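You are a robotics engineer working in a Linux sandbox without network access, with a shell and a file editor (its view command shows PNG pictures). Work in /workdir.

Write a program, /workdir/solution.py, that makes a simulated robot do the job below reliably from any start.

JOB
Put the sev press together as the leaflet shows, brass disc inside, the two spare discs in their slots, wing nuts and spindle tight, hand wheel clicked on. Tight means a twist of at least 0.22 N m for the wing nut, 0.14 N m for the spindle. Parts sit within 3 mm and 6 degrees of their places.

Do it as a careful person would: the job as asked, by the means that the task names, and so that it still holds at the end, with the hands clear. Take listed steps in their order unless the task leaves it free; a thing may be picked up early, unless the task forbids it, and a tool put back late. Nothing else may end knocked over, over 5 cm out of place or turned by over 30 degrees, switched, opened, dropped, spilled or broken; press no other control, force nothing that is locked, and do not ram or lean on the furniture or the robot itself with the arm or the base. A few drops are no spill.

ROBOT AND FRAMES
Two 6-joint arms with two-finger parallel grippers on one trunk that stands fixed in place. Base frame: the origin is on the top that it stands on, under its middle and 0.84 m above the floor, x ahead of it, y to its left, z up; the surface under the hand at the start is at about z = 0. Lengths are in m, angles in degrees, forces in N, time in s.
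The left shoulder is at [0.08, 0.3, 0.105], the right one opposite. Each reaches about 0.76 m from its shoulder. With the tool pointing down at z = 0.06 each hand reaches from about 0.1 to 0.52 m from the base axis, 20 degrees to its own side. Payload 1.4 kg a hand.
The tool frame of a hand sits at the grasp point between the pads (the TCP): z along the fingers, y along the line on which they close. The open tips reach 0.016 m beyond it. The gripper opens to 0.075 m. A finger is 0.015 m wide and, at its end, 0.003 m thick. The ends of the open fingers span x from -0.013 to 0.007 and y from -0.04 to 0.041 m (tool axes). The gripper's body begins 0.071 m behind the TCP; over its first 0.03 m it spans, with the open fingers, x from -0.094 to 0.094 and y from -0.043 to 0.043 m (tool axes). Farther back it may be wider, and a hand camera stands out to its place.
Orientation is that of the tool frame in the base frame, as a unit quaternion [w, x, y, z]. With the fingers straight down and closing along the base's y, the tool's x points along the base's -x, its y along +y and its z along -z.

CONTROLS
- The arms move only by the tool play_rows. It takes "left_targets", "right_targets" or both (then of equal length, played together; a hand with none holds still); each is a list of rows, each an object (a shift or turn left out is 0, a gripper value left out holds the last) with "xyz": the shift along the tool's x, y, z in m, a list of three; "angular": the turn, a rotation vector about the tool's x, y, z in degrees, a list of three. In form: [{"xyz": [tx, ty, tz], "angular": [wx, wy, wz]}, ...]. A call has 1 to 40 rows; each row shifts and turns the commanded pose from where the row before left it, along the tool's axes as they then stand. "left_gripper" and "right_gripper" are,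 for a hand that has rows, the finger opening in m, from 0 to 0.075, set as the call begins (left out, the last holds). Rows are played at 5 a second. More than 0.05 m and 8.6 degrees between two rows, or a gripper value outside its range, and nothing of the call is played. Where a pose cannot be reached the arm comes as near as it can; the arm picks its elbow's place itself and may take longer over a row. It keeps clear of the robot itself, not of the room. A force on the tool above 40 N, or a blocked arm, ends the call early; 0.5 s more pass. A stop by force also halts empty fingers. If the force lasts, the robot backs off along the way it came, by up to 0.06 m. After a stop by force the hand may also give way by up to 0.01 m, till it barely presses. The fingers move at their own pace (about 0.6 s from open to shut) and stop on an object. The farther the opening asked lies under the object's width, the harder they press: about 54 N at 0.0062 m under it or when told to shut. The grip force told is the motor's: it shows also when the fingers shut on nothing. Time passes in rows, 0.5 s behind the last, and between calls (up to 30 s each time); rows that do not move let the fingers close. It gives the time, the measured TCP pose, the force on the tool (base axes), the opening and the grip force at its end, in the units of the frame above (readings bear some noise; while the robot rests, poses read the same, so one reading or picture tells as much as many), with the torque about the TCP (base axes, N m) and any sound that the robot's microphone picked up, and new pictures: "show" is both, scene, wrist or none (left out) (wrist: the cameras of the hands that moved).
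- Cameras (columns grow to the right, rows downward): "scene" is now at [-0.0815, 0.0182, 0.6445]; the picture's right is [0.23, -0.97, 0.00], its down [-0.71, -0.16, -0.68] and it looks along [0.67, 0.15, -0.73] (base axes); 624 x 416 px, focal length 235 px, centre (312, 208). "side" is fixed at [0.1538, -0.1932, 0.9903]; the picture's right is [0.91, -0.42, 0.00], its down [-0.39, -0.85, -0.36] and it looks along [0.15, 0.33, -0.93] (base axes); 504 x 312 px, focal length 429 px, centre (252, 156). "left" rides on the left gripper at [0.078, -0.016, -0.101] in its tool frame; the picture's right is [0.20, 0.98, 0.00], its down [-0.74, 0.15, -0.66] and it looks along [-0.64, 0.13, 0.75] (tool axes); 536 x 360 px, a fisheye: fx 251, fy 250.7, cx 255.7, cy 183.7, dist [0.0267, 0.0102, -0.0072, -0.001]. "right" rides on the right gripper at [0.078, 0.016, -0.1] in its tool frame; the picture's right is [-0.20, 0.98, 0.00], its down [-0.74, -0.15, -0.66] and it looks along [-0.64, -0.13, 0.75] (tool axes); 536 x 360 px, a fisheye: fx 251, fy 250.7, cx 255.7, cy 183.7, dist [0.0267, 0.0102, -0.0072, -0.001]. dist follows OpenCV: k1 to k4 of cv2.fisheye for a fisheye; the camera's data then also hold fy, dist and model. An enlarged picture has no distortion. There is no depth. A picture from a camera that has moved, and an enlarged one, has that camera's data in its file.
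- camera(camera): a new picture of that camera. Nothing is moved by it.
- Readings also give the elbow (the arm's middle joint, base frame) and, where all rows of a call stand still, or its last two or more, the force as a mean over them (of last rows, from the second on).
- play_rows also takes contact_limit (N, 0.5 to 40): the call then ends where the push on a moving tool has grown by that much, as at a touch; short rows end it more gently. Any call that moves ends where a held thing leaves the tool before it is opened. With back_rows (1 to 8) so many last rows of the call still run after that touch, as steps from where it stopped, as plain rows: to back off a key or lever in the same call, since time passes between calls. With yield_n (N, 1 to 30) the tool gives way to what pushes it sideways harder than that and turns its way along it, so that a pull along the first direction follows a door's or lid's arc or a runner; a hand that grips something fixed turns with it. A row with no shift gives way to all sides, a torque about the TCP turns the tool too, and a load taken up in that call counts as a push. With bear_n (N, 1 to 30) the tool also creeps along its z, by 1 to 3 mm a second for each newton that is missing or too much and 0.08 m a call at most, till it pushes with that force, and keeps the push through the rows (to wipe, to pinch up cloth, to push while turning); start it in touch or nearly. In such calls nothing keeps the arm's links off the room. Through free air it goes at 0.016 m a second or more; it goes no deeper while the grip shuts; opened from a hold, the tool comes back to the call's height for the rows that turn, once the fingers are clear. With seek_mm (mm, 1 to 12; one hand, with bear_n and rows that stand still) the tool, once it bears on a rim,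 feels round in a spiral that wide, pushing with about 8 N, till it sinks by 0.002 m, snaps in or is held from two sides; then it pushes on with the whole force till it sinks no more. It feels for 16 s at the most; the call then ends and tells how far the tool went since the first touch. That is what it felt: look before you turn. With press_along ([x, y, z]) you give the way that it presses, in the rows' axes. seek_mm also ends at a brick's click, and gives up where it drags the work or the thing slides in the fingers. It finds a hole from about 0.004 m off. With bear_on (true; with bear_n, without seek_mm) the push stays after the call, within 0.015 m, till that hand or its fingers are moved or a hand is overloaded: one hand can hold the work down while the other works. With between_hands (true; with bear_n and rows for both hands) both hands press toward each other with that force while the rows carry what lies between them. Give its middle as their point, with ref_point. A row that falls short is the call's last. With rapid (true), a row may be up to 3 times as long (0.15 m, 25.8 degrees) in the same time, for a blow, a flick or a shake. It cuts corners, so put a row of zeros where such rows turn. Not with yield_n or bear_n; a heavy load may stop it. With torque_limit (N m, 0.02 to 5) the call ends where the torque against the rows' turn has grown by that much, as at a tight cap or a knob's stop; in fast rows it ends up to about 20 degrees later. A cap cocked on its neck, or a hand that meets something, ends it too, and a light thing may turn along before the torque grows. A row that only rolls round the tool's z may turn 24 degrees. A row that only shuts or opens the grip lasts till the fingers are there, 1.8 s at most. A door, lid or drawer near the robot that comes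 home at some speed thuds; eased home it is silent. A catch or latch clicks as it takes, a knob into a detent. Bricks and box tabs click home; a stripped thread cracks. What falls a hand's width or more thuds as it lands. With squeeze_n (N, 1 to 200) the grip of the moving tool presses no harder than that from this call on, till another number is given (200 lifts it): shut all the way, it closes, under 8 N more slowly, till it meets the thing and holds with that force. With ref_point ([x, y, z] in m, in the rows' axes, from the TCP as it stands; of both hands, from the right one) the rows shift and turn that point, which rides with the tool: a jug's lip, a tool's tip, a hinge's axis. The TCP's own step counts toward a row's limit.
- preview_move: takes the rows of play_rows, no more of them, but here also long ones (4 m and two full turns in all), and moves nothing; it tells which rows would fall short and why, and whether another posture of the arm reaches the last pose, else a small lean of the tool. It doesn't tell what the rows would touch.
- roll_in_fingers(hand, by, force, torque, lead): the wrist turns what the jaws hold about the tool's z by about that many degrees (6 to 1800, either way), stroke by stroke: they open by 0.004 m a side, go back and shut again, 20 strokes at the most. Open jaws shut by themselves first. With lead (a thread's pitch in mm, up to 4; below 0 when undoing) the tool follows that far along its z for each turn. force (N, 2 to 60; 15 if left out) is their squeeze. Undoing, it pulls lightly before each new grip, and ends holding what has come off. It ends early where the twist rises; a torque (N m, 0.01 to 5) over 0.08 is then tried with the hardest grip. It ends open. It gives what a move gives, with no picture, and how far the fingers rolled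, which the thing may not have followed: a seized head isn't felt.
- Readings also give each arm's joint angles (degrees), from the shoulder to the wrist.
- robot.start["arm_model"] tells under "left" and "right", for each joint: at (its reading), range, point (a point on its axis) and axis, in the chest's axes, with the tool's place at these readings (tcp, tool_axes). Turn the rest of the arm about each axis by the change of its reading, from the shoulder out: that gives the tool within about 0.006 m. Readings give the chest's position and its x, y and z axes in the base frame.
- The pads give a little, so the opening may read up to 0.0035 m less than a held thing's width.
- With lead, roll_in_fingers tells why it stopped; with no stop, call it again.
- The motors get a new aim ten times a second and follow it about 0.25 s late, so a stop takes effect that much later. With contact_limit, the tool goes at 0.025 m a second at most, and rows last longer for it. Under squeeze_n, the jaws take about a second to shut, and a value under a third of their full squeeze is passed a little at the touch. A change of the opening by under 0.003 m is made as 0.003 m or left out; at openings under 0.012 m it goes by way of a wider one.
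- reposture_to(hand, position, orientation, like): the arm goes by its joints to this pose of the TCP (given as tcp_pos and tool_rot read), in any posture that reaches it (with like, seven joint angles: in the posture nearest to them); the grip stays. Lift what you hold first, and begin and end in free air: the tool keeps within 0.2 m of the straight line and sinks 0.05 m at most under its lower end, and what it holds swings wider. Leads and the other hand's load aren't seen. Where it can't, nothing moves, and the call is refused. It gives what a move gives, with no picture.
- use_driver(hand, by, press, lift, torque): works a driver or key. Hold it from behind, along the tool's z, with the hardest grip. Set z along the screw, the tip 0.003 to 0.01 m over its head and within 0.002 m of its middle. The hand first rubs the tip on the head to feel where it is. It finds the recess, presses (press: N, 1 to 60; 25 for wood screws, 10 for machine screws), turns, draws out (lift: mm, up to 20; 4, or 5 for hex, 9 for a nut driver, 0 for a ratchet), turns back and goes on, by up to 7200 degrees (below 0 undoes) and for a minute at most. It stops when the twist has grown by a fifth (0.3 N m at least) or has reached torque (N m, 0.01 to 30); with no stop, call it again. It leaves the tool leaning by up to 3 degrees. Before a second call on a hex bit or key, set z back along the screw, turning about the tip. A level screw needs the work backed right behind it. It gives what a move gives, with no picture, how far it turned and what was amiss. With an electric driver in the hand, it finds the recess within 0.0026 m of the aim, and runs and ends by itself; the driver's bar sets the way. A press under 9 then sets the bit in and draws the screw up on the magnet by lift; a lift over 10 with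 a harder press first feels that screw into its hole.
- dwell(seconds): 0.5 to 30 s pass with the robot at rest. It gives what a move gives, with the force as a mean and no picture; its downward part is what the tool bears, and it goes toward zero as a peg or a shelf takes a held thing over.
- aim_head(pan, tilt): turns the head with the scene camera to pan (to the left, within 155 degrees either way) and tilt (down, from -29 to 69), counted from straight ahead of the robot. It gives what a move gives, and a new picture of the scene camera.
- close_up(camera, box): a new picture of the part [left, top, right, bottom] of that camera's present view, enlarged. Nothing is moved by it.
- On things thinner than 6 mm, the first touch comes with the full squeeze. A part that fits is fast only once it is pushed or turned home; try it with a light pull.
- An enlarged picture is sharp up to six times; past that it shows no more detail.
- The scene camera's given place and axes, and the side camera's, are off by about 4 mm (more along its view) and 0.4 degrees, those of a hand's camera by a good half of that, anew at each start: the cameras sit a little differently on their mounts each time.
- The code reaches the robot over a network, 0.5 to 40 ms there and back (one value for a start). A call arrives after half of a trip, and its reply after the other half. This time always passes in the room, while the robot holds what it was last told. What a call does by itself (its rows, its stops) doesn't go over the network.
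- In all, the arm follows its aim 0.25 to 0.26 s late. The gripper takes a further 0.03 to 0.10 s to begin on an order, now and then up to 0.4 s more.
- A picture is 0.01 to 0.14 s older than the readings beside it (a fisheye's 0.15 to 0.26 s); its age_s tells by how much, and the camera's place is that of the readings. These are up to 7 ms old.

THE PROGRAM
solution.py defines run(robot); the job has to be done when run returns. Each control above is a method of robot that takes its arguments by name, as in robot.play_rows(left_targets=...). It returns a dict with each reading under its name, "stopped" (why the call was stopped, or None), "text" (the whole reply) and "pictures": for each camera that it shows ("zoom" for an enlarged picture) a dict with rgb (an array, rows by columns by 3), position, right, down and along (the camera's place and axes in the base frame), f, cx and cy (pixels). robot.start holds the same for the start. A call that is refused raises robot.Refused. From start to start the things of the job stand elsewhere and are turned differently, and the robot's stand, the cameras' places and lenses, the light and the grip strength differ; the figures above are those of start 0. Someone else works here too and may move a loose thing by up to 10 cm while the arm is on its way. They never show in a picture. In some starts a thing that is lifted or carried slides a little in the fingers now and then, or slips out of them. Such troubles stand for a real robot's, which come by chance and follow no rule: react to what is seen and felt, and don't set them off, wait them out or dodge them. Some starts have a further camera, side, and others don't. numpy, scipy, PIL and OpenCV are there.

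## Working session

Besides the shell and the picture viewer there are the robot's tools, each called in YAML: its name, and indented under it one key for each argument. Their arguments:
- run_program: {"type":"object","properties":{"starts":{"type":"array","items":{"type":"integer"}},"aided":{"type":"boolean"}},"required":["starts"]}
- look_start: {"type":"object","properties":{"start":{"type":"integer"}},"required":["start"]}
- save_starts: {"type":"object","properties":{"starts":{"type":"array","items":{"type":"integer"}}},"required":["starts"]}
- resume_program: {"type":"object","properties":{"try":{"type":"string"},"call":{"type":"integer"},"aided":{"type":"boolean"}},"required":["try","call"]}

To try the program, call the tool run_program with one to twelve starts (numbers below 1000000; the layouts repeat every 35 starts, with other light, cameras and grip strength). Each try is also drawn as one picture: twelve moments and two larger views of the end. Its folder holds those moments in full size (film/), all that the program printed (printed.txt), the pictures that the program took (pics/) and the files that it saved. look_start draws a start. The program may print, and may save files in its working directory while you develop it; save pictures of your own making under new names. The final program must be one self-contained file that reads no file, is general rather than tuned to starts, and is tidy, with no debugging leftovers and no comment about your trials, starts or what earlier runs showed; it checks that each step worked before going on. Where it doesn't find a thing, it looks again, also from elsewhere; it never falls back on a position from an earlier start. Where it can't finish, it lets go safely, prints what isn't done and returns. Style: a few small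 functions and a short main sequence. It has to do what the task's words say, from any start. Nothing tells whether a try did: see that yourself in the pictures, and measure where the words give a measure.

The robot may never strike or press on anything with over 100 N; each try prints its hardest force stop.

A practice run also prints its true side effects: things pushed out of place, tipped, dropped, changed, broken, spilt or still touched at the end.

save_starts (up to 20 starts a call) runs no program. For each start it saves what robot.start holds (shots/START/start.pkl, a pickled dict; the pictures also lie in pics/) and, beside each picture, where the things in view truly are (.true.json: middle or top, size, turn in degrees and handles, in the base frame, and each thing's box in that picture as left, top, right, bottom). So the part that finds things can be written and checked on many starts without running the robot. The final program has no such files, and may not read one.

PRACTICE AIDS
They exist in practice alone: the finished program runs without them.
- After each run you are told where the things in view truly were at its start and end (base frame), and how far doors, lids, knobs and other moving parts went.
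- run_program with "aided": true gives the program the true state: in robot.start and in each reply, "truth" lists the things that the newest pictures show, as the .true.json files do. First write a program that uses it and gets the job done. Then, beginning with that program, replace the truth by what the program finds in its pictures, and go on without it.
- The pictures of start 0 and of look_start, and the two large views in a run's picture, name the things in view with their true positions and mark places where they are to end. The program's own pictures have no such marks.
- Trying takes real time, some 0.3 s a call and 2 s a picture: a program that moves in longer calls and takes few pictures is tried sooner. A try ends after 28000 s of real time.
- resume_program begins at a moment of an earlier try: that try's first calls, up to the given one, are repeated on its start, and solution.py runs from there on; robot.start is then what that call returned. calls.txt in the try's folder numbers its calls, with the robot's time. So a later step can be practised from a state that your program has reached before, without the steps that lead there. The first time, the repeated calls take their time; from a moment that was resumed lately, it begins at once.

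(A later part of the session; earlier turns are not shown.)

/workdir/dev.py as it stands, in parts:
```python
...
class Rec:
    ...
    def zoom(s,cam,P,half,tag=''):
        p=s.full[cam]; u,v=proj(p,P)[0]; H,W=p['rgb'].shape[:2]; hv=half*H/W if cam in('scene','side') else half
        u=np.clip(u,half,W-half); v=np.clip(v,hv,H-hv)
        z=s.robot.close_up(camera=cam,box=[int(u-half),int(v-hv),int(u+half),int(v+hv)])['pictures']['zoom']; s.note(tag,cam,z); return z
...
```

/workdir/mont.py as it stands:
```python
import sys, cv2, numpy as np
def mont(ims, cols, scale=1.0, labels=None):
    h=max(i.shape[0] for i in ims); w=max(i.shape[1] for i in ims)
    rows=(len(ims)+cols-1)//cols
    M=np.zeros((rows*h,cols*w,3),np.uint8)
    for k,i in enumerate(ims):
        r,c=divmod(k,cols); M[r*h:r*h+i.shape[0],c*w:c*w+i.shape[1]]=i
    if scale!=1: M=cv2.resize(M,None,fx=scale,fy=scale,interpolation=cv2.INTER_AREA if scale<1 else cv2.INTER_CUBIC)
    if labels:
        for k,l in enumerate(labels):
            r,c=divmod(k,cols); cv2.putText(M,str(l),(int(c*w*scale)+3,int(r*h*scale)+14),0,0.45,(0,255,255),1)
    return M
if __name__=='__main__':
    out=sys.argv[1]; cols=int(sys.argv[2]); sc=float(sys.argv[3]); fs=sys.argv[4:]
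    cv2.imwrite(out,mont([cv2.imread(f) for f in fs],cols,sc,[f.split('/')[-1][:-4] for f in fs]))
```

View /tmp/a106.png

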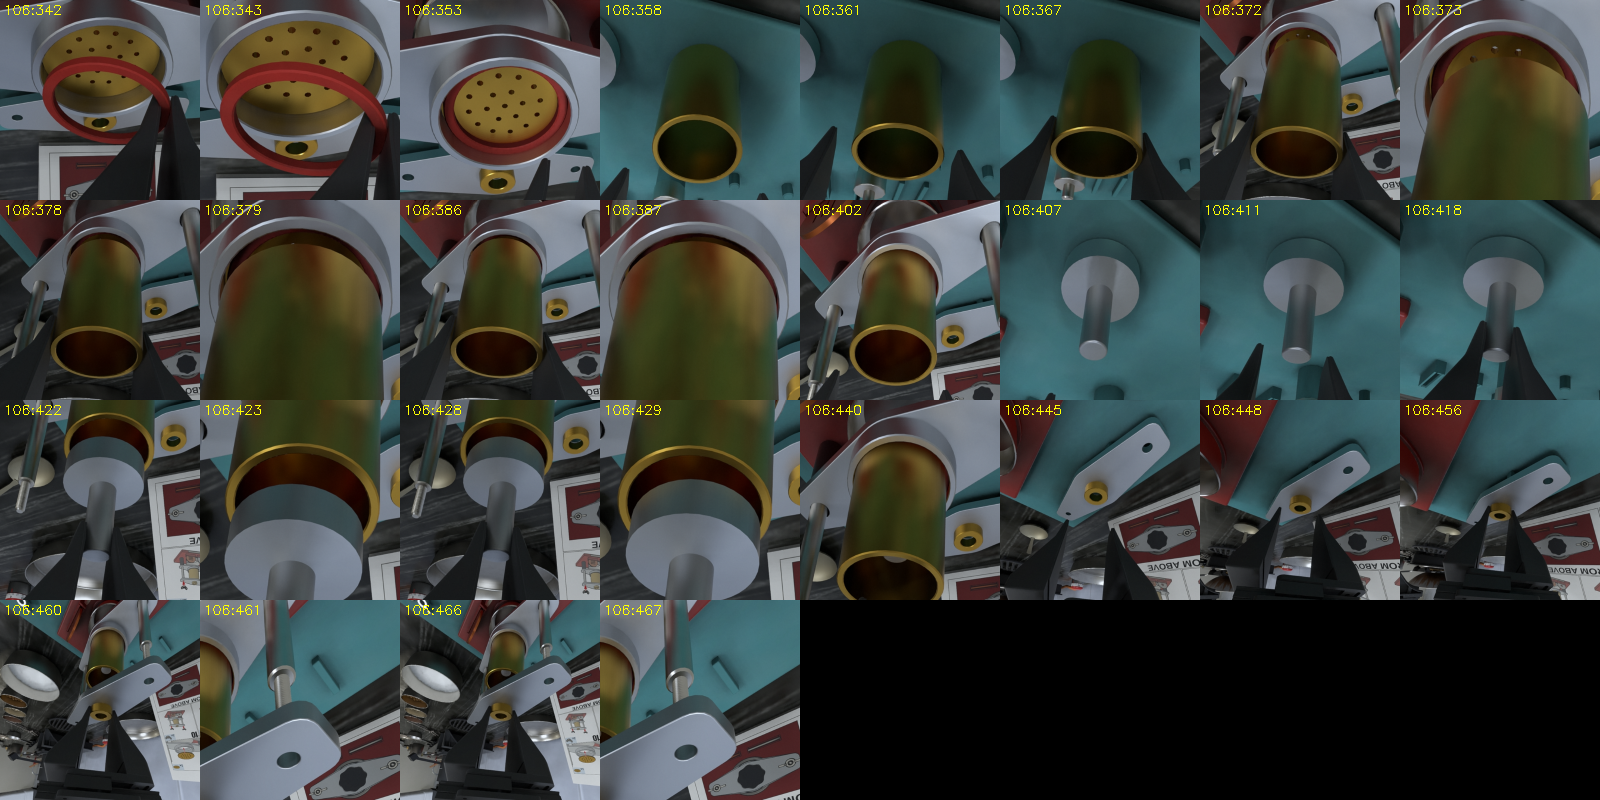

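View /tmp/a111.png

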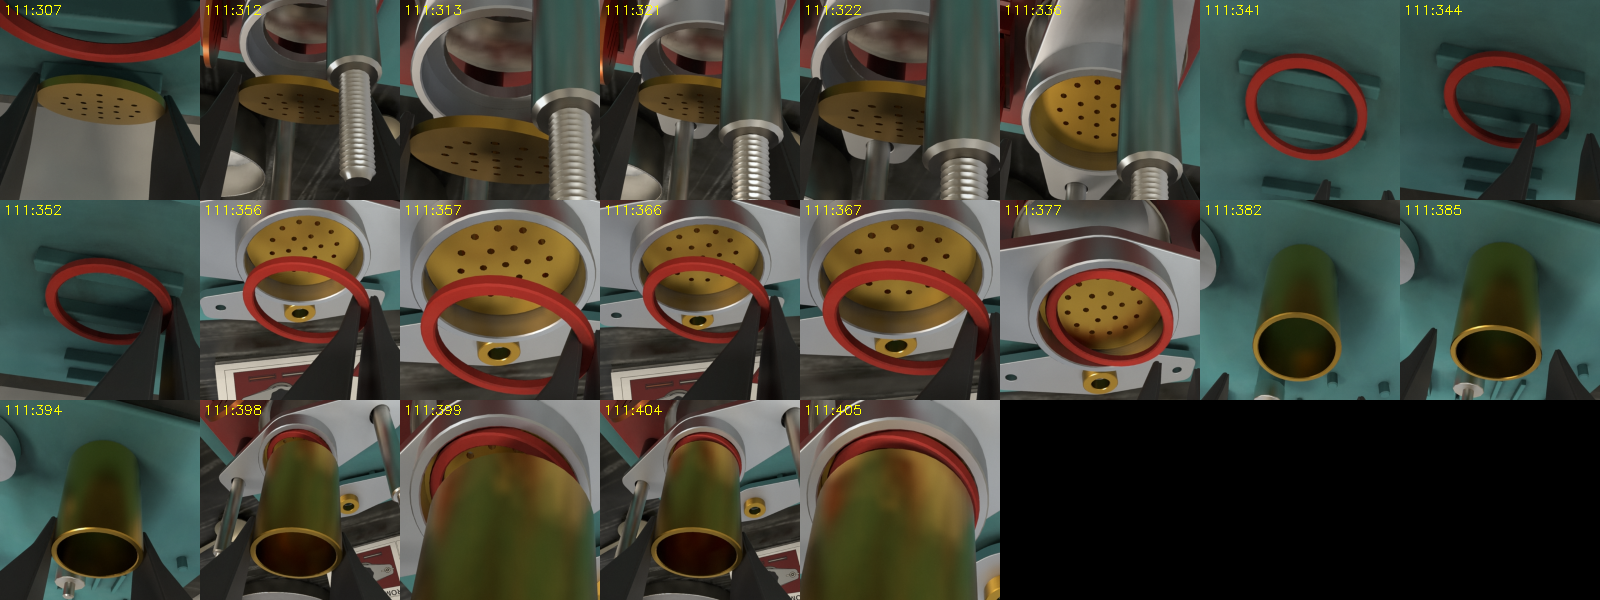

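```bash
cd /workdir && python - <<'E'
import glob,cv2,os
from mont import mont
def f(s,k):
    g=glob.glob(f'runs/052_start{s}/pics/{k:03d}_*.png'); return g[0] if g else None
def out(name,items,cols,sc):
    fs=[f(*i) for i in items if f(*i)]
    cv2.imwrite(name,mont([cv2.resize(im,(400,int(400*im.shape[0]/im.shape[1]))) for im in map(cv2.imread,fs)],cols,sc,[x.split('/')[1][-3:]+':'+x.split('/')[-1][:3] for x in fs]))
out('/tmp/b.png',[(111,377),(111,421),(111,464),(106,402),(106,440),(112,0),
 (107,398),(107,400),(107,401),(107,403),(107,439),(107,442),
 (115,394),(115,397),(115,398),(115,400),(115,436),(115,439),
 (109,235),(109,239),(109,255),(109,258),(109,267),(109,272)],6,0.7)
import re
ring=[]
for s in range(106,118):
    zs=sorted(glob.glob(f'runs/052_start{s}/pics/*zoom.png'),key=lambda p:int(p.split('/')[-1].split('_')[0]))
    ring.append(zs[-1])
cv2.imwrite('/tmp/c.png',mont([cv2.resize(cv2.imread(x),(400,400)) for x in ring],6,0.7,[x.split('/')[1][-3:] for x in ring]))
E
```

```text
(no output)
```

View /tmp/b.png

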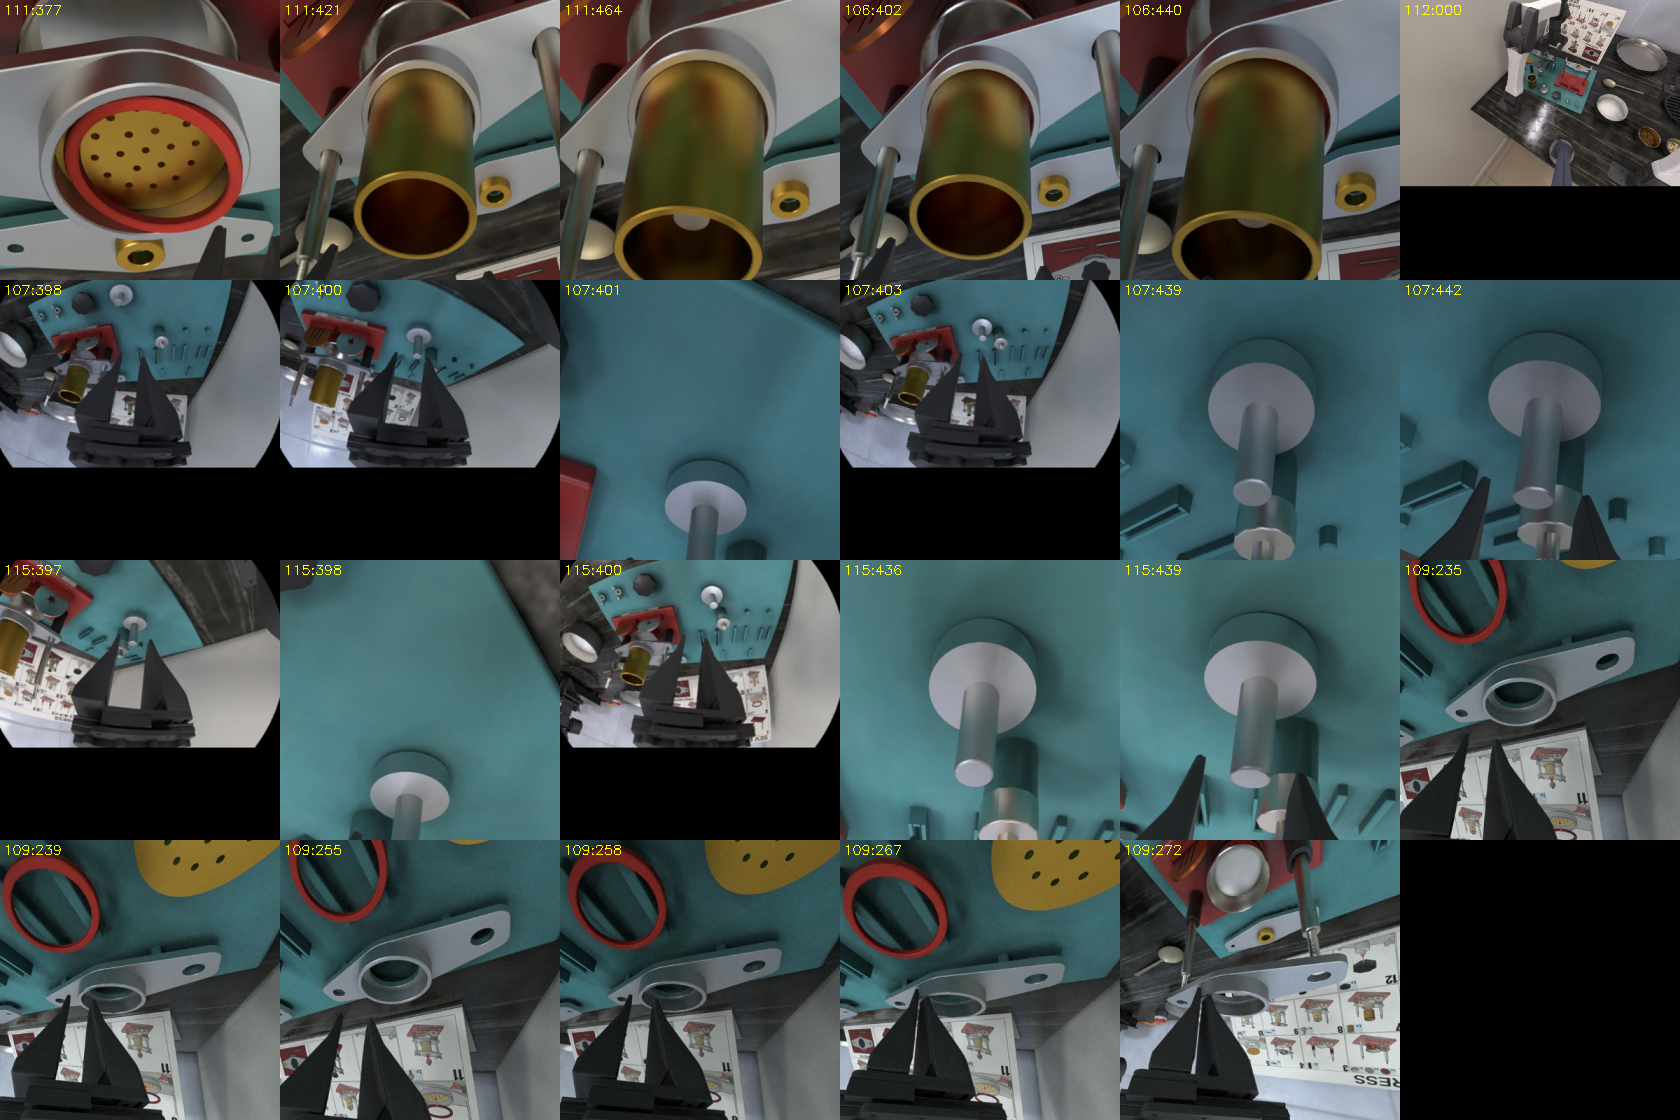

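View /tmp/c.png

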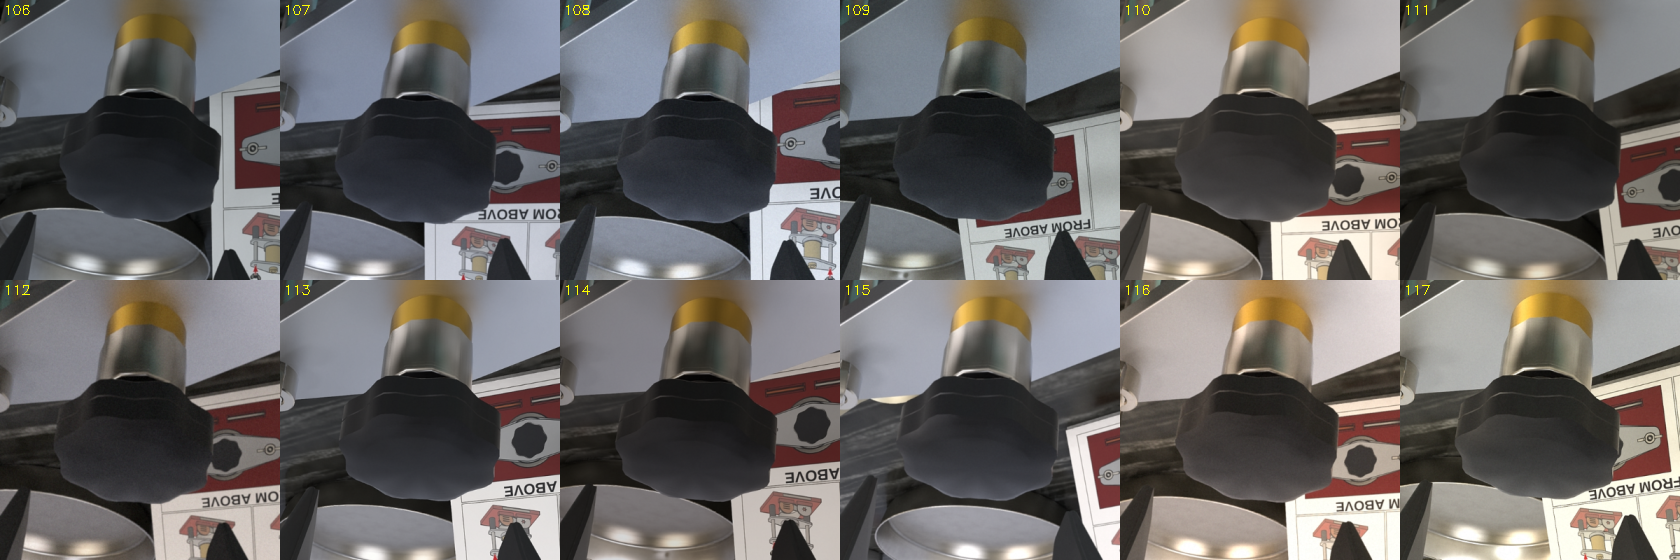

